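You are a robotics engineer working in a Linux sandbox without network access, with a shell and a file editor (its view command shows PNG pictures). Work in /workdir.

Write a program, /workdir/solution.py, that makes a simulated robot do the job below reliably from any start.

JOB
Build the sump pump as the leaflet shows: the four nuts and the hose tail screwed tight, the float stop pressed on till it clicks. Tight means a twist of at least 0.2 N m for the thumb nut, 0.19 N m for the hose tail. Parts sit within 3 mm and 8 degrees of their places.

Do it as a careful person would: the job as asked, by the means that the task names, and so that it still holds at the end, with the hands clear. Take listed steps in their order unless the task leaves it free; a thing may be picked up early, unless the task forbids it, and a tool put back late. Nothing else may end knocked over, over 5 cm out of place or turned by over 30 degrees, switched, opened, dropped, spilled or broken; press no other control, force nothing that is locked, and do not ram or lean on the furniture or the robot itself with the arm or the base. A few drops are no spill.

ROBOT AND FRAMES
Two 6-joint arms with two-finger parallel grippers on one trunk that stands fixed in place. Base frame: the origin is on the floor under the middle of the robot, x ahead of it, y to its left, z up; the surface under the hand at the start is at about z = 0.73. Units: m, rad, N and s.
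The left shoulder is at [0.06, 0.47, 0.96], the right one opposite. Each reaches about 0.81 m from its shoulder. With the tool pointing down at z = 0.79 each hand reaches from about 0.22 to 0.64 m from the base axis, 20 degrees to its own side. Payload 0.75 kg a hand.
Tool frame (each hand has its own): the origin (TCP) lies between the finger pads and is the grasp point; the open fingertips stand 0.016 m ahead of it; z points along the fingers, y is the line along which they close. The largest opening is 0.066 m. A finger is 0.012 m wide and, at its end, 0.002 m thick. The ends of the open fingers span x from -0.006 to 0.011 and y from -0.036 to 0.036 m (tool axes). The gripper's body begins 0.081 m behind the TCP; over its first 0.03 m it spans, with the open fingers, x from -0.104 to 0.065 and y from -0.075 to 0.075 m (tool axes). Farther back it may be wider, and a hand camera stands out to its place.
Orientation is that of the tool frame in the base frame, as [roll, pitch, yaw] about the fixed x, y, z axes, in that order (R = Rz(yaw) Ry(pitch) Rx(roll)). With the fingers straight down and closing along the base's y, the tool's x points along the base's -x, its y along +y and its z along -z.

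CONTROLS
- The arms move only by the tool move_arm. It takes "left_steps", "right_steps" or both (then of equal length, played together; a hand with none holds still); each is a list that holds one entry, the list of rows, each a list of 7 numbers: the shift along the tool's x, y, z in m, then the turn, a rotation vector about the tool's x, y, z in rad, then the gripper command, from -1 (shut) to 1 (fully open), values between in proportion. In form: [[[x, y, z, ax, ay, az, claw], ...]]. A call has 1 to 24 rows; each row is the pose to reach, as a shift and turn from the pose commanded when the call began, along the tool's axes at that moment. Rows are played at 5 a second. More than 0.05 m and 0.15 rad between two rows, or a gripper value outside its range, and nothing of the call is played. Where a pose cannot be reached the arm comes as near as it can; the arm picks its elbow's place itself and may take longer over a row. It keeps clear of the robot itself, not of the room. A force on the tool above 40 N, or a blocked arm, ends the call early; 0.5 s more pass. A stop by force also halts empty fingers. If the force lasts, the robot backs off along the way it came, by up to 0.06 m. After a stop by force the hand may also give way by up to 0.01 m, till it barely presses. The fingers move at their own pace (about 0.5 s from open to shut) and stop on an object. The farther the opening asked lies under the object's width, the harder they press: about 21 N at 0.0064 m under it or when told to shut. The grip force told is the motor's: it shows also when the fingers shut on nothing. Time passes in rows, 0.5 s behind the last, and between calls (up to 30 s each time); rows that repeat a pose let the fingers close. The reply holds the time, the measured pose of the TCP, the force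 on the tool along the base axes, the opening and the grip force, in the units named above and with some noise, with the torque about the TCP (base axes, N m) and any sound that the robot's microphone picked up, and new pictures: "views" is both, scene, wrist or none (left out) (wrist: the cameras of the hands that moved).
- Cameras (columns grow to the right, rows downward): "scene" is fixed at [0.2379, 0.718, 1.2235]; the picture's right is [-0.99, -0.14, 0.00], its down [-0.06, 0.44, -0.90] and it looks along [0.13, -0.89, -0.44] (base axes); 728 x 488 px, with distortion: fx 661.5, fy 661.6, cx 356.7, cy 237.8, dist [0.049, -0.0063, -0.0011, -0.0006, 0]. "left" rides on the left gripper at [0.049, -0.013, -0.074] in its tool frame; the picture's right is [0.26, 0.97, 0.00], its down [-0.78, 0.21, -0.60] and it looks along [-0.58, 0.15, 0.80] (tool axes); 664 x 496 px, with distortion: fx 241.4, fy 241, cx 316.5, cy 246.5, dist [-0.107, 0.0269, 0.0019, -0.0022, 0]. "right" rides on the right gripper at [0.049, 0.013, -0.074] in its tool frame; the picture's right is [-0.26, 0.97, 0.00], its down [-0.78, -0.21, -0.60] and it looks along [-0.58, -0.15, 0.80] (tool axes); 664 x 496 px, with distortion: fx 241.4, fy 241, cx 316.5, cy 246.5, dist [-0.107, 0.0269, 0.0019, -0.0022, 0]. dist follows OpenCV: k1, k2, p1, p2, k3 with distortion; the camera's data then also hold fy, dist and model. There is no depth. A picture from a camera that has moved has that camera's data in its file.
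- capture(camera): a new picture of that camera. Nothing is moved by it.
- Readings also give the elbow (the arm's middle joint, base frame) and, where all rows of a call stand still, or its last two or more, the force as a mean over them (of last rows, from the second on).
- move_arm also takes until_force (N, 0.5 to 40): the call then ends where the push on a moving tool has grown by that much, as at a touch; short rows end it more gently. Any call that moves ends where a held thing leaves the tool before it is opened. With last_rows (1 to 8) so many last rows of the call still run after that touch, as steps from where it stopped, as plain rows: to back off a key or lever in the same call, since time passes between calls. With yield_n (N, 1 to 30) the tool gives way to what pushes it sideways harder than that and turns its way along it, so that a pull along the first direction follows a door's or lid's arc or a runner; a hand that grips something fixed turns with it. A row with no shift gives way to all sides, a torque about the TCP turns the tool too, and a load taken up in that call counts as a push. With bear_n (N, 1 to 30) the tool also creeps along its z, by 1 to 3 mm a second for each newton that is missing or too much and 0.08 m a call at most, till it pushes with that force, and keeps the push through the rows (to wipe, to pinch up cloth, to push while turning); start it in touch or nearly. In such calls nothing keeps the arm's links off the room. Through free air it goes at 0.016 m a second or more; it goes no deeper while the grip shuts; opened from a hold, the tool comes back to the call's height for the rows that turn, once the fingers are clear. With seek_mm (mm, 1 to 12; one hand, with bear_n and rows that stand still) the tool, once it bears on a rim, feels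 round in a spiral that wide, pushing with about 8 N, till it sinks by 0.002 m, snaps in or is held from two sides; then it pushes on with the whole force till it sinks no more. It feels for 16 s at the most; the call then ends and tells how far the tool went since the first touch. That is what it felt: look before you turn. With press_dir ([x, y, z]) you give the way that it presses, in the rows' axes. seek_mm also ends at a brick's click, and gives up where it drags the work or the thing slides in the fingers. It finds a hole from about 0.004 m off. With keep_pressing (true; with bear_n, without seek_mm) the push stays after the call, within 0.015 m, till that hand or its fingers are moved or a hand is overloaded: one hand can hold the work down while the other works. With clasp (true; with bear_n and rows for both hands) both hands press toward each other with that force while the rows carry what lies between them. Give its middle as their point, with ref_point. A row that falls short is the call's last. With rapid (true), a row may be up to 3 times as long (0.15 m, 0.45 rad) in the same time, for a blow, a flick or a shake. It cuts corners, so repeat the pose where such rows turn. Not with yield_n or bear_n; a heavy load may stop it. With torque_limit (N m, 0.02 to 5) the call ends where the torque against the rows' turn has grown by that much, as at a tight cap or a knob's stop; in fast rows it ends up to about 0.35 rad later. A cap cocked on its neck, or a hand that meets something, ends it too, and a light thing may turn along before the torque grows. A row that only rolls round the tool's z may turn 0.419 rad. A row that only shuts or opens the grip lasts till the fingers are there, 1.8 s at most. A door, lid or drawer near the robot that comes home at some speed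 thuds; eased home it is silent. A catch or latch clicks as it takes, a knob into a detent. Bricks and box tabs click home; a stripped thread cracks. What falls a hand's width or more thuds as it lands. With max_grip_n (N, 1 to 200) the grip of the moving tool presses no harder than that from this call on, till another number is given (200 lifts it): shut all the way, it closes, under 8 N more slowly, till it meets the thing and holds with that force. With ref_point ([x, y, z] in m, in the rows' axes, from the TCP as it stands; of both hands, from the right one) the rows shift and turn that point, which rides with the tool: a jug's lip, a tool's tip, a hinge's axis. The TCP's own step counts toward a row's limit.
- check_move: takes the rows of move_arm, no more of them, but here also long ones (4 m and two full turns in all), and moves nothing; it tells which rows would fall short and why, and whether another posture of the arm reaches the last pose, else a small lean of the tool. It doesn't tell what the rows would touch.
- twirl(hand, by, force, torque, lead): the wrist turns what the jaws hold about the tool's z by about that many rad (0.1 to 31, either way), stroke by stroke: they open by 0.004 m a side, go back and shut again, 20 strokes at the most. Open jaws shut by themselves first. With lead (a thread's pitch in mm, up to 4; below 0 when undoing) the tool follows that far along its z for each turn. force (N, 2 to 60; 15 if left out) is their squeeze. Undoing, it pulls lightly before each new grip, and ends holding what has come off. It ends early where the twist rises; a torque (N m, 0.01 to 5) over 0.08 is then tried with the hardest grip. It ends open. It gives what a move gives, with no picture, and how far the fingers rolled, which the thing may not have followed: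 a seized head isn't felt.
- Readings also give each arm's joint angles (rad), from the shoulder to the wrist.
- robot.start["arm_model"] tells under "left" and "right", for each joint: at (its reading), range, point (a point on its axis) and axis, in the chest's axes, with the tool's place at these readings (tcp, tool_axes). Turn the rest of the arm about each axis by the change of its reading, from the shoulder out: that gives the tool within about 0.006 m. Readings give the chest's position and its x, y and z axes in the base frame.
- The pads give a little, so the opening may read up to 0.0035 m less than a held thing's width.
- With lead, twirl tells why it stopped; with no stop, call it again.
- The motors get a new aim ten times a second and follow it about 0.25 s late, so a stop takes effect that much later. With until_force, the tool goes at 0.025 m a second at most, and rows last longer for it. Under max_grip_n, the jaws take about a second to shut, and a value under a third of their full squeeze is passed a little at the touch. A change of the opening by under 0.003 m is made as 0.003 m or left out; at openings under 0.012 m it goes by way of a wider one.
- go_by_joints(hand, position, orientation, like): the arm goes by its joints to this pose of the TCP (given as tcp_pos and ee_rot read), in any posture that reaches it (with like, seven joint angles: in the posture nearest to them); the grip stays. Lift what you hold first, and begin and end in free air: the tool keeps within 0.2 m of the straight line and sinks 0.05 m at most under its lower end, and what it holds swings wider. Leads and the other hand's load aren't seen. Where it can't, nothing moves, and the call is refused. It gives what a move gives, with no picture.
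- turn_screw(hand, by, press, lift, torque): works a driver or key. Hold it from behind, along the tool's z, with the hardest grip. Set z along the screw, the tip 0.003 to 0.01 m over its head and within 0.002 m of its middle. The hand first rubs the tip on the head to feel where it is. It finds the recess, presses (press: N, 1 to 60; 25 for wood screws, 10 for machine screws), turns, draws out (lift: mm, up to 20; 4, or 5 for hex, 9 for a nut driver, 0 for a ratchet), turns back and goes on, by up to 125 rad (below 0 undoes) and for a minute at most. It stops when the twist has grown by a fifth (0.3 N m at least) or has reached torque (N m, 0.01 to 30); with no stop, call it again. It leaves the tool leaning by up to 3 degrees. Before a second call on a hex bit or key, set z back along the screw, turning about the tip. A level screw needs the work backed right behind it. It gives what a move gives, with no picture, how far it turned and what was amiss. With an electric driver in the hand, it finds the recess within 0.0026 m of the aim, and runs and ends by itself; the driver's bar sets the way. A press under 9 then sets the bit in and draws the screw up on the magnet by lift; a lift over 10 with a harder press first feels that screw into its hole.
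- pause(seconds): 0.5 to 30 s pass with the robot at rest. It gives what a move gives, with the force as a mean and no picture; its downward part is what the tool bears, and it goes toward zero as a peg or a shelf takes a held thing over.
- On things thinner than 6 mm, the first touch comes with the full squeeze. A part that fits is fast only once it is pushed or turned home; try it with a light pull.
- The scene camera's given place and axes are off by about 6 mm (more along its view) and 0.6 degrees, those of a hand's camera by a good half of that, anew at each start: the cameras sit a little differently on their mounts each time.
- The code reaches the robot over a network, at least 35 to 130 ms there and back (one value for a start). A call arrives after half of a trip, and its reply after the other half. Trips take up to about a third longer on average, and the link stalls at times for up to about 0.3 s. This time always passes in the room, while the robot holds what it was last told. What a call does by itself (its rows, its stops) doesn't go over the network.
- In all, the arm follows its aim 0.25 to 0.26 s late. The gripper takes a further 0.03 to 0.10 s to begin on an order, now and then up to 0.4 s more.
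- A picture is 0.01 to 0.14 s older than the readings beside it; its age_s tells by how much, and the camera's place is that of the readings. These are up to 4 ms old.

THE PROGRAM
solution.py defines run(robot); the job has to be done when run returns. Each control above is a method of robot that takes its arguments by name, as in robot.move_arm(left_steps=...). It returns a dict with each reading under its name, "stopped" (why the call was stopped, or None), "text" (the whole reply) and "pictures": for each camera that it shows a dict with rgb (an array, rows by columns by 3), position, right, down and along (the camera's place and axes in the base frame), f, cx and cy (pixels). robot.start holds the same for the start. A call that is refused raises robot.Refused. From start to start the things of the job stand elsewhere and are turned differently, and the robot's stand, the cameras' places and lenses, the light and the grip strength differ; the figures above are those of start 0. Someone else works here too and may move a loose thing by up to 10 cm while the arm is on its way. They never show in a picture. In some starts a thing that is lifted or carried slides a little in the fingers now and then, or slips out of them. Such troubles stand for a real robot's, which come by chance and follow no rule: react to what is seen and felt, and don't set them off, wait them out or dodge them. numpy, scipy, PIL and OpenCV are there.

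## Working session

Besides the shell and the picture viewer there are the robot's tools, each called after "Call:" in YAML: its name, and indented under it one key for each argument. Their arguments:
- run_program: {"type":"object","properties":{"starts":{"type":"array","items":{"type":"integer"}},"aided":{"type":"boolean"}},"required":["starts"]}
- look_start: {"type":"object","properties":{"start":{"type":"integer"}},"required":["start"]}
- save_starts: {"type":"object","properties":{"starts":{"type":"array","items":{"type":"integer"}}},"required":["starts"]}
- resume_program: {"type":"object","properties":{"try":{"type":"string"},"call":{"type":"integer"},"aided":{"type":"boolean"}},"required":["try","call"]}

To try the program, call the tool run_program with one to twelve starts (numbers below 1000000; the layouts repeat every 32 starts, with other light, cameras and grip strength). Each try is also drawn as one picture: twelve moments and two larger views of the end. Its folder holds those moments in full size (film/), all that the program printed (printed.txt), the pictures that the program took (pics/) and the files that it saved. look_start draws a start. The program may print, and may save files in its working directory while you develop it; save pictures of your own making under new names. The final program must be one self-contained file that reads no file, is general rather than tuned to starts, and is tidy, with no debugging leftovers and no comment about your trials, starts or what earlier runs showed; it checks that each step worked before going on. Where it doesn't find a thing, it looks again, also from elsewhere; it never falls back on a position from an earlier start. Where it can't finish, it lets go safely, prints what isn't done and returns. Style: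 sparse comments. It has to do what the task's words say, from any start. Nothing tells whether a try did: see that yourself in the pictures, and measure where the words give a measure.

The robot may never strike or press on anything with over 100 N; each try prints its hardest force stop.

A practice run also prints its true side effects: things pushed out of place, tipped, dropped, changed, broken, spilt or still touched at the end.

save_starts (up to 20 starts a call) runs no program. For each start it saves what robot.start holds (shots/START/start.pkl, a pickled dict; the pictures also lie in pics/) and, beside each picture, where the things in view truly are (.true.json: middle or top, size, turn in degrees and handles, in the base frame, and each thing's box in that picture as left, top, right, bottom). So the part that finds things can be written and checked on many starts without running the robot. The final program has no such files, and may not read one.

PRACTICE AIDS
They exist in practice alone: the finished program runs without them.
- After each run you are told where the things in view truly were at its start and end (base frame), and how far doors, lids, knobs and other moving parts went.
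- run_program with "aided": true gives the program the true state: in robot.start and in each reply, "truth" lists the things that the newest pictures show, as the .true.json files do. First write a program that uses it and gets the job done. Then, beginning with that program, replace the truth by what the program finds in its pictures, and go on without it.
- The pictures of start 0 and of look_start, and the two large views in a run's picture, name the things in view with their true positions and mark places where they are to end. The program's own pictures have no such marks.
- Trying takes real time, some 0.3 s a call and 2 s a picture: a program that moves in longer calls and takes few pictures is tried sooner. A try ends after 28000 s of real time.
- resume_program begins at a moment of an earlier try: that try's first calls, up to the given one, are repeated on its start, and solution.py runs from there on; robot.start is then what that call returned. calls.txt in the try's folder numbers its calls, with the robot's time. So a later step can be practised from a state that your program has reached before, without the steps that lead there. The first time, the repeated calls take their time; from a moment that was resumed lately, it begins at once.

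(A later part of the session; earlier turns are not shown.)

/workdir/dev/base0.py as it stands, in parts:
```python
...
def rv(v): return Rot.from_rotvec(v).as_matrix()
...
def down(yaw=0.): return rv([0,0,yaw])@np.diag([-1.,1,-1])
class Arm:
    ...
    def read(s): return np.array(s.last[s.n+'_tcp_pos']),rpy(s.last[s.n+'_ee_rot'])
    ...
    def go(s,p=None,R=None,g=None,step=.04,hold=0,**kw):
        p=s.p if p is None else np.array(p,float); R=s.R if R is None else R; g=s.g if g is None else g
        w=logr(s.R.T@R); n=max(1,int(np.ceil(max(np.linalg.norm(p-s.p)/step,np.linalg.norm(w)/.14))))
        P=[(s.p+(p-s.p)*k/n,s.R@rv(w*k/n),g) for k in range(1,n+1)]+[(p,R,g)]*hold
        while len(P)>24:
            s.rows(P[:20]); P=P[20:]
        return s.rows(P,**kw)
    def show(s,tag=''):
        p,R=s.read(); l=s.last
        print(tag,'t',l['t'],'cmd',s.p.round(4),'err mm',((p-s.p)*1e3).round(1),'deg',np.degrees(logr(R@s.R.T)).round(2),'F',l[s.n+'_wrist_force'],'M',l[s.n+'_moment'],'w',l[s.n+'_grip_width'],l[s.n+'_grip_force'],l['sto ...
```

Call:
run_program:
  starts: [0]
  aided: true

```text
start 0: the program ran to its end; ended at 18 s after 10 calls; force stops 0; side effects: none; picture: runs/004_start0/film.png
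truly, at the start (base frame, m): pump foot middle [0.427, -0.157, 0.794], turned -89.0 degrees; inlet screen middle [0.55, -0.043, 0.75], turned -95.0 degrees; ceramic shaft middle [0.571, -0.1, 0.779], turned -89.0 degrees; thrust bush middle [0.319, -0.136, 0.746], turned 70.0 degrees; pump casing middle [0.581, 0.185, 0.764], turned 168.0 degrees; impeller middle [0.536, -0.171, 0.764], turned 13.0 degrees; casing seal middle [0.569, -0.31, 0.754], turned -89.0 degrees; pump motor middle [0.543, -0.533, 0.781], turned 164.0 degrees; stud washer middle [0.425, 0.01, 0.751], turned -89.0 degrees; stud washer middle [0.425, 0.062, 0.751], turned -89.0 degrees; stud washer middle [0.37, 0.01, 0.751], turned -89.0 degrees; stud washer middle [0.37, 0.062, 0.751], turned -89.0 degrees; check valve middle [0.316, 0.163, 0.759], turned 38.0 degrees; switch float middle [0.415, -0.515, 0.76], turned -21.0 degrees; thumb nut middle [0.336, -0.453, 0.749], turned -96.0 degrees; thumb nut middle [0.392, -0.398, 0.749], turned 144.0 degrees
truly, at the end (base frame, m): pump foot middle [0.427, -0.157, 0.794], turned -89.0 degrees; inlet screen middle [0.55, -0.043, 0.75], turned -95.0 degrees; ceramic shaft middle [0.571, -0.1, 0.779], turned -89.0 degrees; thrust bush middle [0.319, -0.136, 0.746], turned 70.0 degrees; pump casing middle [0.581, 0.185, 0.764], turned 168.0 degrees; impeller middle [0.536, -0.171, 0.764], turned 13.0 degrees; casing seal middle [0.569, -0.31, 0.754], turned -89.0 degrees; pump motor middle [0.543, -0.533, 0.781], turned 164.0 degrees; stud washer middle [0.425, 0.01, 0.751], turned -89.0 degrees; stud washer middle [0.425, 0.062, 0.751], turned -89.0 degrees; stud washer middle [0.37, 0.01, 0.751], turned -89.0 degrees; stud washer middle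 [0.37, 0.062, 0.751], turned -89.0 degrees; check valve middle [0.316, 0.163, 0.759], turned 38.0 degrees; switch float middle [0.415, -0.515, 0.76], turned -21.0 degrees; thumb nut middle [0.336, -0.453, 0.749], turned -96.0 degrees; thumb nut middle [0.392, -0.398, 0.749], turned 144.0 degrees
0.117, -0.4509, 1.2599], "right joints allow a turn about the tool's z of": [2.443, -3.491], 'chest position': [-0.0, -0.0, 0.9601], 'chest axes': [[1.0, 0.0, 0.0], [0.0, 1.0, 0.0], [0.0, 0.0, 1.0]], 'truth': [{'name': 'pump foot', 'centre': [0.427, -0.157, 0.794], 'size': [0.24, 0.136, 0.105], 'yaw': -89.0, 'tilt': 0, 'foot_top_z': [0.742, 0.847]}, {'name': 'inlet screen', 'centre': [0.55, -0.043, 0.75], 'size': [0.058, 0.058, 0.017], 'yaw': -95.0, 'tilt': 0, 'foot_top_z': [0.742, 0.759]}, {'name': 'ceramic shaft', 'centre': [0.571, -0.1, 0.779], 'size': [0.008, 0.008, 0.074], 'yaw': -89.0, 'tilt': 0, 'foot_top_z': [0.742, 0.816]}, {'name': 'thrust bush', 'centre': [0.319, -0.136, 0.746], 'size': [0.017, 0.017, 0.009], 'yaw': 70.0, 'tilt': 0, 'foot_top_z': [0.742, 0.751]}, {'name': 'pump casing', 'centre': [0.581, 0.185, 0.764], 'size': [0.162, 0.112, 0.044], 'yaw': 168.0, 'tilt': 0, 'foot_top_z': [0.742, 0.786]}, {'name': 'impeller', 'centre': [0.536, -0.171, 0.764], 'size': [0.044, 0.044, 0.044], 'yaw': 13.0, 'tilt': 0, 'foot_top_z': [0.742, 0.786]}, {'name': 'casing seal', 'centre': [0.569, -0.31, 0.754], 'size': [0.059, 0.059, 0.005], 'yaw': -89.0, 'tilt': 0, 'foot_top_z': [0.752, 0.757]}, {'name': 'pump motor', 'centre': [0.543, -0.533, 0.781], 'size': [0.116, 0.116, 0.078], 'yaw': 164.0, 'tilt': 0, 'foot_top_z': [0.742, 0.82]}, {'name': 'stud washer', 'centre': [0.425, 0.01, 0.751], 'size': [0.018, 0.018, 0.002], 'yaw': -89.0, 'tilt': 0, 'foot_top_z': [0.75, 0.752]}, {'name':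 'stud washer', 'centre': [0.425, 0.062, 0.751], 'size': [0.018, 0.018, 0.002], 'yaw': -89.0, 'tilt': 0, 'foot_top_z': [0.75, 0.752]}, {'name': 'stud washer', 'centre': [0.37, 0.01, 0.751], 'size': [0.018, 0.018, 0.002], 'yaw': -89.0, 'tilt': 0, 'foot_top_z': [0.75, 0.752]}, {'name': 'stud washer', 'centre': [0.37, 0.062, 0.751], 'size': [0.018, 0.018, 0.002], 'yaw': -89.0, 'tilt': 0, 'foot_top_z': [0.75, 0.752]}, {'name': 'check valve', 'centre': [0.316, 0.163, 0.759], 'size': [0.019, 0.019, 0.034], 'yaw': 38.0, 'tilt': 0, 'foot_top_z': [0.742, 0.776]}, {'name': 'switch float', 'centre': [0.415, -0.515, 0.76], 'size': [0.042, 0.042, 0.036], 'yaw': -21.0, 'tilt': 0, 'foot_top_z': [0.742, 0.778]}, {'name': 'thumb nut', 'centre': [0.336, -0.453, 0.749], 'size': [0.026, 0.026, 0.014], 'yaw': -96.0, 'tilt': 0, 'foot_top_z': [0.742, 0.756]}, {'name': 'thumb nut', 'centre': [0.392, -0.398, 0.749], 'size': [0.026, 0.026, 0.014], 'yaw': 144.0, 'tilt': 0, 'foot_top_z': [0.742, 0.756]}]}
```

```bash
cd /workdir; ls -R runs/004_start0 | head -60; cut -c1-900 runs/004_start0/printed.txt; cat runs/004_start0/calls.txt | cut -c1-300
```

```text
runs/004_start0:
calls.txt
film
film.png
pics
printed.txt
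solution.py

runs/004_start0/film:
00_0s.png
01_0s.png
02_6s.png
03_6s.png
04_6s.png
05_11s.png
06_11s.png
07_18s.png
08_18s.png
09_18s.png
10_18s.png
11_18s.png

runs/004_start0/pics:
000_left.json
000_left.png
000_right.json
000_right.png
000_scene.json
000_scene.png
002_right.json
002_right.png
003_right.json
003_right.png
005_right.json
005_right.png
006_right.json
006_right.png
007_right.json
007_right.png
009_right.json
009_right.png
010_right.json
010_right.png
011_right.json
011_right.png
012_right.json
012_right.png
/workdir/runs/004_start0 ['.link', 'solution.py', 'printed.txt', 'pics'] ['Refused', 'start']
dict_keys(['stopped', 'text', 't', 'left_tcp_pos', 'left_ee_rot', 'left_wrist_force', 'left_moment', 'left_grip_width', 'left_grip_force', 'left_joint angles', 'left_elbow', 'right_tcp_pos', 'right_ee_rot', 'right_wrist_force', 'right_moment', 'right_grip_width', 'right_grip_force', 'right_joint angles', 'right_elbow', 'chest position', 'chest axes', 'truth', 'pictures', 'arm_model'])
['pump foot', 'inlet screen', 'ceramic shaft', 'thrust bush', 'pump casing', 'impeller', 'casing seal', 'pump motor', 'stud washer', 'stud washer', 'stud washer', 'stud washer', 'check valve', 'switch float', 'thumb nut', 'thumb nut']
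 t 2.0 cmd [0.3  0.35 1.  ] err mm [ 0.6 -3.3 -1.4] deg [-0.61  0.11  0.32] F [1.6, -0.1, 1.0] M [-0.01, 0.03, 0.03] w 0.0661 0.0 None
t: 2.0
left_tcp_pos: [0.3006, 0.3467, 0.9986]
left_ee_rot: [-3.131, -0.002, -3.136]
left_wrist_force: [1.6, -0.1, 1.0]
left_moment: [-0.01, 0.03, 0.03]
left_grip_width: 0.0661
left_grip_force: 0.0
left_joint angles: [0.466, -0.269, 0.0, 2.065, 0.01, 1.346, 0.468]
left_elbow: [0.0399, 0.4799, 1.265]
right_tcp_pos: [0.3684, -0.1976, 1.0276]
right_ee_rot: [-3.128, -0.014, -3.136]
right_wrist_force: [0.0, -1.0, -0.9]
right_moment: [0.04, -0.03, 0.04]
right_grip_width: 0.0661
right_grip_force: 0.1
right_joint angles: [0.724, 0.192, 0.0, 1.431, -0.002, 1.538, 0.717]
right_elbow: [0.147, -0.393, 1.243]
left joints allow a turn about the tool's z of: [3.491, -2.618]
chest position: [-0.0, -0.0, 0.9601]
chest axes: [[1.0, 0.0, 0.0], [0.0, 1.0, 0.0], [0.0, 0.0, 1.0]]
 t 4.0 cmd [ 0.7624 -0.023   1.0216] err mm [-204.2  -86.6    1.8] deg [-0.42 26.28  0.05] F [-1.6, -0.8, -0.5] M [0.03, -0.02, -0.05] w 0.0661 0.0 None
2.205929756164551
 t 5.8 cmd [ 0.7624 -0.153   1.0216] err mm [-199.7  -88.1   -5.9] deg [-0.38 26.91 -0.39] F [3.5, 1.9, 1.0] M [-0.02, 0.02, -0.04] w 0.0661 0.1 None
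2.0713415145874023
 t 7.6 cmd [ 0.7624 -0.283   1.0216] err mm [-199.   -87.6   -4.9] deg [ 0.14 27.02 -0.2 ] F [3.4, 1.2, 0.0] M [0.02, 0.07, -0.06] w 0.0661 0.1 None
2.353769302368164
 t 9.2 cmd [ 0.7273 -0.283   0.9388] err mm [-231.6  -91.3   22. ] deg [ 0.   26.62 -0.1 ] F [3.6, 0.3, 0.2] M [0.0, 0.07, -0.01] w 0.0661 0.0 None
1.9231469631195068
 t 11.0 cmd [ 0.7273 -0.153   0.9388] err mm [-235.4  -92.    25.6] deg [-3.100e-01  2.622e+01  1.000e-02] F [-1.7, -1.6, 0.3] M [0.03, 0.0, 0.02] w 0.0661 0.1 None
2.561459541320801
 t 12.8 cmd [ 0.7273 -0.023   0.9388] err mm [-234.4  -92.6   25.2] deg [-0.58 26.11  0.  ] F [-2.1, -3.0, -0.7] M [0.01, -0.01, 0.01] w 0.0661 0.0 None
2.3111743927001953
 t 14.1 cmd [ 0.6961 -0.023   0.8652] err mm [-261.6  -91.1   39.8] deg [-1.16 26.39 -0.3 ] F [1.7, 2.4, 0.2] M [-0.04, 0.03, 0.0] w 0.0661 0.0 None
1.829801082611084
 t 15.9 cmd [ 0.6961 -0.153   0.8652] err mm [-262.7  -87.9   44.3] deg [-0.31 26.22 -0.2 ] F [1.8, 1.9, -0.8] M [0.0, -0.01, -0.06] w 0.0661 0.0 None
2.1107122898101807
 t 17.7 cmd [ 0.6961 -0.283   0.8652] err mm [-262.3  -87.3   45.7] deg [ 0.09 26.39 -0.03] F [2.1, 1.0, -0.9] M [0.0, 0.02, -0.01] w 0.0661 0.1 None
1.9103140830993652
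t: 17.7
left_tcp_pos: [0.2996, 0.3478, 0.9981]
left_ee_rot: [-3.131, 0.0, -3.138]
left_wrist_force: [0.9, -0.7, 0.6]
left_mean force: [0.92, -0.5, 0.13]
left_moment: [-0.02, 0.0, -0.01]
left_grip_width: 0.0661
left_grip_force: 0.1
left_joint angles: [0.464, -0.276, 0.0, 2.072, 0.009, 1.34, 0.466]
left_elbow: [0.038, 0.481, 1.2652]
right_tcp_pos: [0.4338, -0.3703, 0.9109]
right_ee_rot: [3.14, 0.412, 3.14]
right_wrist_force: [2.1, 1.0, -0.9]
right_mean force: [1.81, 1.15, -0.49]
right_moment: [0.0, 0.02, -0.01]
right_grip_width: 0.0661
right_grip_force: 0.1
right_joint angles: [0.326, 0.003, 0.0, 2.154, -0.225, 0.604, 0.489]
right_elbow: [0.117, -0.4509, 1.2599]
right joints allow a turn about the tool's z of: [2.443, -3.491]
chest position: [-0.0, -0.0, 0.9601]
chest axes: [[1.0, 0.0, 0.0], [0.0, 1.0, 0.0], [0.0, 0.0, 1.0]]
{'stopped': None, 't': 17.7, 'left_tcp_pos': [0.2996, 0.3478, 0.9981], 'left_ee_rot': [-3.131, 0.0, -3.138], 'left_wrist_force': [0.9, -0.7, 0.6], 'left_mean force': [0.92, -0.5, 0.13], 'left_moment': [-0.02, 0.0, -0.01], 'left_grip_width': 0.0661, 'left_grip_force': 0.1, 'left_joint angles': [0.464, -0.276, 0.0, 2.072, 0.009, 1.34, 0.466], 'left_elbow': [0.038, 0.481, 1.2652], 'right_tcp_pos': [0.4338, -0.3703, 0.9109], 'right_ee_rot': [3.14, 0.412, 3.14], 'right_wrist_force': [2.1, 1.0, -0.9], 'right_mean force': [1.81, 1.15, -0.49], 'right_moment': [0.0, 0.02, -0.01], 'right_grip_width': 0.0661, 'right_grip_force': 0.1, 'right_joint angles': [0.326, 0.003, 0.0, 2.154, -0.225, 0.604, 0.489], 'right_elbow': [0.117, -0.4509, 1.2599], "right joints allow a turn about the tool's z of": [2.443, -3.491], 'chest position': [-0.0, -0.0, 0.9601], 'chest axes': [[1.0, 0.0, 0.0], [0.0, 1.0, 0.0],
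1 2.0 s move_arm
2 4.0 s move_arm
3 5.8 s move_arm
4 7.6 s move_arm
5 9.2 s move_arm
6 11.0 s move_arm
7 12.8 s move_arm
8 14.1 s move_arm
9 15.9 s move_arm
10 17.7 s move_arm
```

```bash
cd /workdir; cat > solution.py <<'E'
import sys; sys.path.insert(0,'/workdir/dev')
from base0 import *
def run(robot):
    L=Arm(robot,'left'); R=Arm(robot,'right')
    L.go([0.3,0.4,1.0],down()); L.show()
    n=np.array([-0.92,0,0.39]); up=np.array([0.39,0,0.92]); o=np.array([0.72,-0.14,0.73])
    Rt=rv([0,-np.radians(62),0])@down()
    R.go([0.55,-0.25,1.0],Rt); R.show()
    for v in (0.27,0.18,0.10):
        for y in ((-0.13,0,0.13) if v!=0.18 else (0.13,0,-0.13)):
            c=o+up*v+np.array([0,y,0])+n*0.15
            p=c-Rt@np.array([0.049,0.013,-0.074])
            R.p,R.R=R.read()
            R.go(p,Rt,views='wrist',hold=2); R.show(); print([l for l in R.last['text'].split('\n') if not l.startswith(('left_','right_','chest'))])
E
```

```text
(no output)
```

Call:
run_program:
  starts: [0]

```text
start 0: the program ran to its end; ended at 17 s after 11 calls; force stops 0; side effects: none; picture: runs/005_start0/film.png
truly, at the start (base frame, m): pump foot middle [0.427, -0.157, 0.794], turned -89.0 degrees; inlet screen middle [0.55, -0.043, 0.75], turned -95.0 degrees; ceramic shaft middle [0.571, -0.1, 0.779], turned -89.0 degrees; thrust bush middle [0.319, -0.136, 0.746], turned 70.0 degrees; pump casing middle [0.581, 0.185, 0.764], turned 168.0 degrees; impeller middle [0.536, -0.171, 0.764], turned 13.0 degrees; casing seal middle [0.569, -0.31, 0.754], turned -89.0 degrees; pump motor middle [0.543, -0.533, 0.781], turned 164.0 degrees; stud washer middle [0.425, 0.01, 0.751], turned -89.0 degrees; stud washer middle [0.425, 0.062, 0.751], turned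 -89.0 degrees; stud washer middle [0.37, 0.01, 0.751], turned -89.0 degrees; stud washer middle [0.37, 0.062, 0.751], turned -89.0 degrees; check valve middle [0.316, 0.163, 0.759], turned 38.0 degrees; switch float middle [0.415, -0.515, 0.76], turned -21.0 degrees; thumb nut middle [0.336, -0.453, 0.749], turned -96.0 degrees; thumb nut middle [0.392, -0.398, 0.749], turned 144.0 degrees
truly, at the end (base frame, m): pump foot middle [0.427, -0.157, 0.794], turned -89.0 degrees; inlet screen middle [0.55, -0.043, 0.75], turned -95.0 degrees; ceramic shaft middle [0.571, -0.1, 0.779], turned -89.0 degrees; thrust bush middle [0.319, -0.136, 0.746], turned 70.0 degrees; pump casing middle [0.581, 0.185, 0.764], turned 168.0 degrees; impeller middle [0.536, -0.171, 0.764], turned 13.0 degrees; casing seal middle [0.569, -0.31, 0.754], turned -89.0 degrees; stud washer middle [0.425, 0.01, 0.751], turned -89.0 degrees; stud washer middle [0.425, 0.062, 0.751], turned -89.0 degrees; stud washer middle [0.37, 0.01, 0.751], turned -89.0 degrees; stud washer middle [0.37, 0.062, 0.751], turned -89.0 degrees; check valve middle [0.316, 0.163, 0.759], turned 38.0 degrees; thumb nut middle [0.336, -0.453, 0.749], turned -96.0 degrees; thumb nut middle [0.504, -0.325, 0.749], turned 25.0 degrees; thumb nut middle [0.592, -0.255, 0.749], turned 89.0 degrees; hose tail middle [0.308, -0.182, 0.766], turned -90.0 degrees
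.97 -0.04] F [-5.6, -1.3, -1.1] M [0.03, -0.03, 0.03] w 0.0661 0.0 None
['t: 6.8', "right joints allow a turn about the tool's z of: [2.443, -3.491]"]
 t 7.9 cmd [ 0.7756 -0.153   1.0454] err mm [   2.9 -109.5  -14.8] deg [-1.2   0.79 -0.1 ] F [0.6, 0.4, -1.2] M [-0.05, 0.03, 0.03] w 0.0661 0.0 None
['t: 7.9', 'right hand out of reach, approached as far as the arm can: row 1 (row 1: the arm is stretched; short by 0.012 m and 0.0 rad)', "right joints allow a turn about the tool's z of: [2.618, -3.491]"]
 t 8.6 cmd [ 0.7756 -0.023   1.0454] err mm [   2.  -238.4  -13.7] deg [-0.54  0.52  0.02] F [1.2, 0.3, -0.7] M [0.04, -0.04, -0.03] w 0.0661 0.0 None
['t: 8.6', 'right hand out of reach, approached as far as the arm can: row 1 (row 1: the arm is stretched; short by 0.036 m and 0.0 rad)', "right joints allow a turn about the tool's z of: [2.618, -3.491]"]
 t 9.4 cmd [ 0.7405 -0.023   0.9626] err mm [  32.1 -224.    66.3] deg [-1.02  0.96  0.25] F [-0.6, -0.4, 0.3] M [-0.04, 0.04, -0.01] w 0.0661 0.0 None
['t: 9.4', 'right hand out of reach, approached as far as the arm can: row 1 (row 1: the arm is stretched; short by 0.021 m and 0.0 rad)', "right joints allow a turn about the tool's z of: [2.443, -3.491]"]
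 t 11.2 cmd [ 0.7405 -0.153   0.9626] err mm [ 0.8  2.5 -6.2] deg [-0.28 -0.17  0.19] F [2.1, 2.3, -0.3] M [-0.01, 0.03, -0.02] w 0.0661 0.1 None
['t: 11.2', "right joints allow a turn about the tool's z of: [2.094, -3.84]"]
 t 13.0 cmd [ 0.7405 -0.283   0.9626] err mm [ 0.1 -1.3 -0.5] deg [ 0.39  0.   -0.38] F [3.7, 1.0, -0.8] M [-0.03, 0.0, -0.02] w 0.0661 0.0 None
['t: 13.0', "right joints allow a turn about the tool's z of: [1.92, -4.189]"]
 t 14.4 cmd [ 0.7093 -0.283   0.889 ] err mm [ 0.8 -2.1  5.6] deg [ 0.23 -0.51 -0.06] F [2.4, 0.6, -0.6] M [-0.02, 0.03, -0.01] w 0.0661 0.2 None
['t: 14.4', "right joints allow a turn about the tool's z of: [1.222, -4.887]"]
 t 16.1 cmd [ 0.7093 -0.153   0.889 ] err mm [-2.9  3.9  5.5] deg [ 0.04 -0.11  0.29] F [-4.0, -2.4, 0.5] M [0.02, 0.0, 0.02] w 0.0661 0.1 None
['t: 16.1', "right joints allow a turn about the tool's z of: [1.571, -4.363]"]
 t 17.1 cmd [ 0.7093 -0.023   0.889 ] err mm [ -0.6 -70.1  31.4] deg [ 1.11 -1.84  0.53] F [-7.4, -7.1, 3.7] M [0.0, 0.01, -0.01] w 0.0661 0.0 None
['t: 17.1', 'right hand out of reach, approached as far as the arm can: row 2 (row 2: joint 2 at its end (1 is at the shoulder); short by 0.008 m and 0.0 rad)', "right joints allow a turn about the tool's z of: [1.92, -4.189]"]
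```

```bash
cd /workdir; ls runs/005_start0/pics; python3 -c "
from PIL import Image
import glob
f=sorted(glob.glob('runs/005_start0/pics/0*_right.png'))[1:]
im=Image.new('RGB',(664*3,496*3))
for i,a in enumerate(f): im.paste(Image.open(a).rotate(180),((i%3)*664,(i//3)*496))
im.save('pics/l.png'); print(f)
"
```

```text
000_left.json
000_left.png
000_right.json
000_right.png
000_scene.json
000_scene.png
003_right.json
003_right.png
005_right.json
005_right.png
006_right.json
006_right.png
007_right.json
007_right.png
008_right.json
008_right.png
009_right.json
009_right.png
011_right.json
011_right.png
012_right.json
012_right.png
013_right.json
013_right.png
['runs/005_start0/pics/003_right.png', 'runs/005_start0/pics/005_right.png', 'runs/005_start0/pics/006_right.png', 'runs/005_start0/pics/007_right.png', 'runs/005_start0/pics/008_right.png', 'runs/005_start0/pics/009_right.png', 'runs/005_start0/pics/011_right.png', 'runs/005_start0/pics/012_right.png', 'runs/005_start0/pics/013_right.png']
```

View /workdir/pics/l.png

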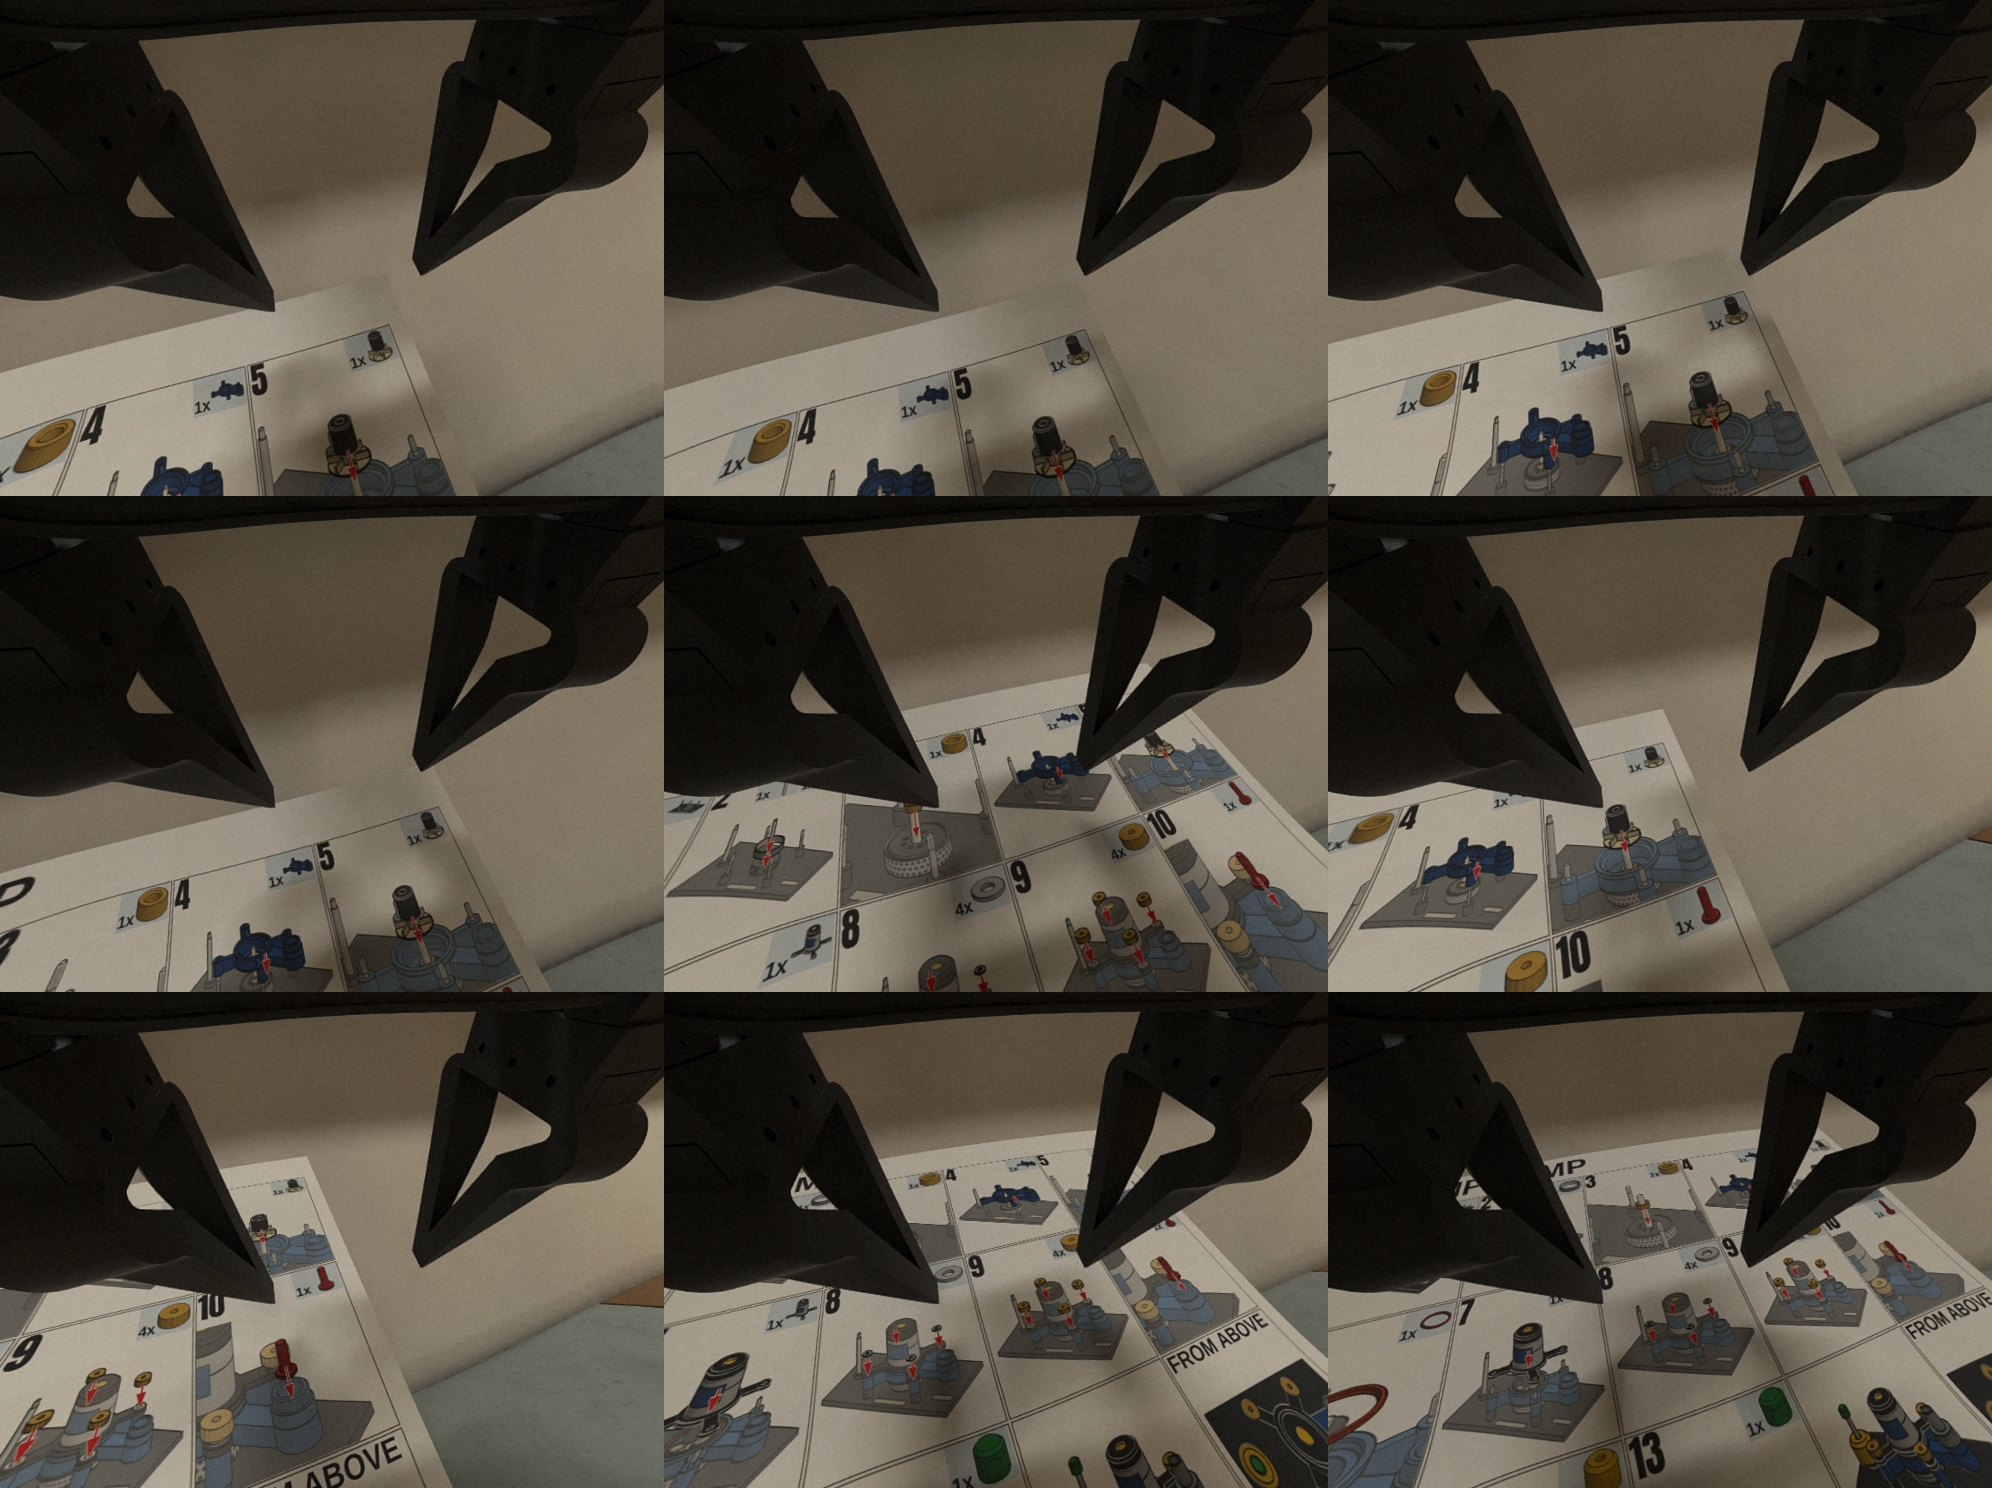

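```bash
cd /workdir; cat > solution.py <<'E'
import sys; sys.path.insert(0,'/workdir/dev')
from base0 import *
def run(robot):
    L=Arm(robot,'left'); R=Arm(robot,'right')
    L.go([0.3,0.4,1.0],down()); L.show()
    n=np.array([-0.92,0,0.39]); up=np.array([0.39,0,0.92]); o=np.array([0.70,-0.015,0.73])
    for A,sg in ((R,-1),(L,1)):
        Rt=rv([0,0,-sg*0.25])@rv([0,-np.radians(48),0])@down()
        A.go([0.55,sg*0.15,0.98],Rt); A.show()
        for v in (0.225,0.145,0.075):
            for y in ((0.165,0.085,0.01) if v!=0.145 else (0.01,0.085,0.165)):
                c=o+up*v+np.array([0,sg*y,0])+n*0.135
                p=c-Rt@np.array([0.049,-sg*0.013,-0.074])
                A.p,A.R=A.read()
                A.go(p,Rt,views='wrist',hold=2); A.show()
        A.p,A.R=A.read()
        A.go([0.5,sg*0.25,1.0],Rt)
        A.go([0.3,sg*0.4,1.0],down())
E
```

```text
(no output)
```

Call:
run_program:
  starts: [1]

```text
start 1: the program ran to its end; ended at 36 s after 25 calls; force stops 2, the hardest at 48 N; side effects: none; picture: runs/006_start1/film.png
truly, at the start (base frame, m): pump foot middle [0.402, -0.032, 0.794], turned -90.0 degrees; inlet screen middle [0.524, 0.08, 0.75], turned 148.0 degrees; ceramic shaft middle [0.547, 0.022, 0.779], turned -90.0 degrees; thrust bush middle [0.299, 0.166, 0.746], turned -25.0 degrees; pump casing middle [0.517, 0.257, 0.764], turned 73.0 degrees; impeller middle [0.519, -0.099, 0.764], turned 45.0 degrees; casing seal middle [0.541, -0.188, 0.754], turned -90.0 degrees; pump motor middle [0.512, -0.354, 0.781], turned -132.0 degrees; stud washer middle [0.403, 0.135, 0.751], turned -90.0 degrees; stud washer middle [0.403, 0.187, 0.751], turned -90.0 degrees; stud washer middle [0.348, 0.135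, 0.751], turned -90.0 degrees; stud washer middle [0.348, 0.187, 0.751], turned -90.0 degrees; check valve middle [0.304, 0.1, 0.759], turned -1.0 degrees; switch float middle [0.331, -0.422, 0.76], turned -15.0 degrees; thumb nut middle [0.259, -0.141, 0.739], turned -144.0 degrees; thumb nut middle [0.26, -0.013, 0.743], turned 90.0 degrees
truly, at the end (base frame, m): pump foot middle [0.402, -0.032, 0.794], turned -90.0 degrees; inlet screen middle [0.524, 0.08, 0.75], turned 148.0 degrees; thrust bush middle [0.299, 0.166, 0.746], turned -25.0 degrees; pump casing middle [0.517, 0.257, 0.764], turned 73.0 degrees; impeller middle [0.519, -0.099, 0.764], turned 45.0 degrees; casing seal middle [0.541, -0.188, 0.754], turned -90.0 degrees; pump motor middle [0.512, -0.354, 0.781], turned -132.0 degrees; check valve middle [0.304, 0.1, 0.759], turned -1.0 degrees; switch float middle [0.331, -0.422, 0.76], turned -15.0 degrees; thumb nut middle [0.259, -0.141, 0.739], turned -144.0 degrees; thumb nut middle [0.26, -0.013, 0.743], turned 90.0 degrees; thumb nut middle [0.285, -0.199, 0.749], turned 144.0 degrees; thumb nut middle [0.28, -0.344, 0.749], turned 180.0 degrees; hose tail middle [0.383, 0.295, 0.766], turned -32.0 degrees; float stop middle [0.332, -0.211, 0.75], turned -165.0 degrees
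0.0 None
 t 9.3 cmd [ 0.7206 -0.0909  0.9029] err mm [  6.  -69.4  57.8] deg [-0.22  0.17 -0.22] F [0.1, 0.1, -0.6] M [-0.01, -0.05, 0.02] w 0.0659 0.1 None
 t 10.8 cmd [ 0.7206 -0.1709  0.9029] err mm [-4.2 13.7 13.7] deg [ 0.27 -0.95  1.31] F [0.2, 1.3, 5.0] M [-0.16, -0.08, -0.07] w 0.0659 0.0 None
 t 12.4 cmd [ 0.6933 -0.1709  0.8385] err mm [ 3.9  7.4 24.8] deg [ 0.91 -2.68  0.79] F [-6.0, -0.7, 13.9] M [-0.45, -0.23, -0.27] w 0.0658 0.0 None
 t 13.4 cmd [ 0.6933 -0.0909  0.8385] err mm [ 14.4 -64.1  31.6] deg [ 0.06 -1.95 -2.09] F [-4.2, 0.0, 4.8] M [-0.2, -0.11, -0.34] w 0.0659 0.1 stopped in row 3 (right hand): the force on the tool passed its limit at 48 N (the readings are from after the stop); the commanded pose is now the measured one
 t 14.9 cmd [ 0.6933 -0.0159  0.8385] err mm [  3.5 -62.3  45.5] deg [ 1.59 -2.99 -0.41] F [-10.3, -7.3, 3.0] M [0.0, 0.01, 0.0] w 0.0659 0.0 None
 t 21.6 cmd [0.55 0.15 0.98] err mm [-3.6  2.8 -2.9] deg [0.08 1.21 0.25] F [-2.2, 2.2, -0.1] M [0.04, 0.06, 0.02] w 0.0659 0.0 None
 t 23.5 cmd [0.7518 0.1409 0.9765] err mm [-43.3  -6.3   2.1] deg [-0.41  0.03 -0.31] F [-3.1, 1.4, 0.5] M [-0.02, -0.03, 0.04] w 0.0659 0.1 None
 t 24.3 cmd [0.7518 0.0609 0.9765] err mm [-43.1  73.6   2. ] deg [-0.41  0.03 -0.31] F [-3.0, 1.5, 0.1] M [-0.03, -0.04, 0.02] w 0.0659 0.0 None
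 t 25.1 cmd [ 0.7518 -0.0141  0.9765] err mm [-42.3 148.1   3.4] deg [-0.6  -0.28 -0.27] F [-0.7, 0.3, 0.6] M [-0.04, 0.0, -0.03] w 0.0659 0.1 None
 t 25.9 cmd [ 0.7206 -0.0141  0.9029] err mm [-10.2 148.3  77.3] deg [-0.61 -0.45 -0.23] F [-0.5, -0.1, 0.2] M [-0.01, 0.05, -0.06] w 0.0659 0.0 None
 t 26.8 cmd [0.7206 0.0609 0.9029] err mm [-10.2  73.8  71.9] deg [-0.39 -0.21 -0.06] F [-1.1, 1.4, 0.0] M [0.03, 0.02, -0.02] w 0.0659 0.1 None
 t 28.1 cmd [0.7206 0.1409 0.9029] err mm [-1.8 -9.4  6.3] deg [-0.27 -0.48 -0.93] F [1.3, -0.7, 1.1] M [0.05, 0.05, 0.01] w 0.0659 0.0 None
 t 29.6 cmd [0.6933 0.1409 0.8385] err mm [ 3.5 -4.3 12.3] deg [-0.22 -1.67 -0.31] F [-2.2, -1.0, 8.9] M [0.28, -0.21, 0.21] w 0.0659 0.2 None
 t 30.8 cmd [0.6933 0.0609 0.8385] err mm [24.5 71.6 28.1] deg [ 0.97 -1.64  4.84] F [-5.6, 1.6, 5.6] M [0.31, 0.01, 0.55] w 0.0659 0.1 stopped in row 3 (left hand): the force on the tool passed its limit at 45 N (the readings are from after the stop); the commanded pose is now the measured one
 t 31.6 cmd [ 0.6933 -0.0141  0.8385] err mm [ 25.2 130.2  50.2] deg [-0.46 -3.08  4.39] F [-6.4, 4.8, 2.9] M [0.03, -0.04, 0.05] w 0.0659 0.1 None
```

```bash
cd /workdir; python3 -c "
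from PIL import Image
import glob
for h in ('right','left'):
  f=sorted(glob.glob('runs/006_start1/pics/0*_%s.png'%h))[1:]
  im=Image.new('RGB',(664*3,330*3))
  for i,a in enumerate(f): im.paste(Image.open(a).rotate(180).crop((0,166,664,496)),((i%3)*664,(i//3)*330))
  im.save('pics/l_%s.png'%h); print(f)
"
```

```text
['runs/006_start1/pics/003_right.png', 'runs/006_start1/pics/005_right.png', 'runs/006_start1/pics/006_right.png', 'runs/006_start1/pics/007_right.png', 'runs/006_start1/pics/008_right.png', 'runs/006_start1/pics/009_right.png', 'runs/006_start1/pics/010_right.png', 'runs/006_start1/pics/012_right.png', 'runs/006_start1/pics/013_right.png']
['runs/006_start1/pics/018_left.png', 'runs/006_start1/pics/019_left.png', 'runs/006_start1/pics/021_left.png', 'runs/006_start1/pics/022_left.png', 'runs/006_start1/pics/023_left.png', 'runs/006_start1/pics/024_left.png', 'runs/006_start1/pics/025_left.png', 'runs/006_start1/pics/027_left.png', 'runs/006_start1/pics/028_left.png']
```

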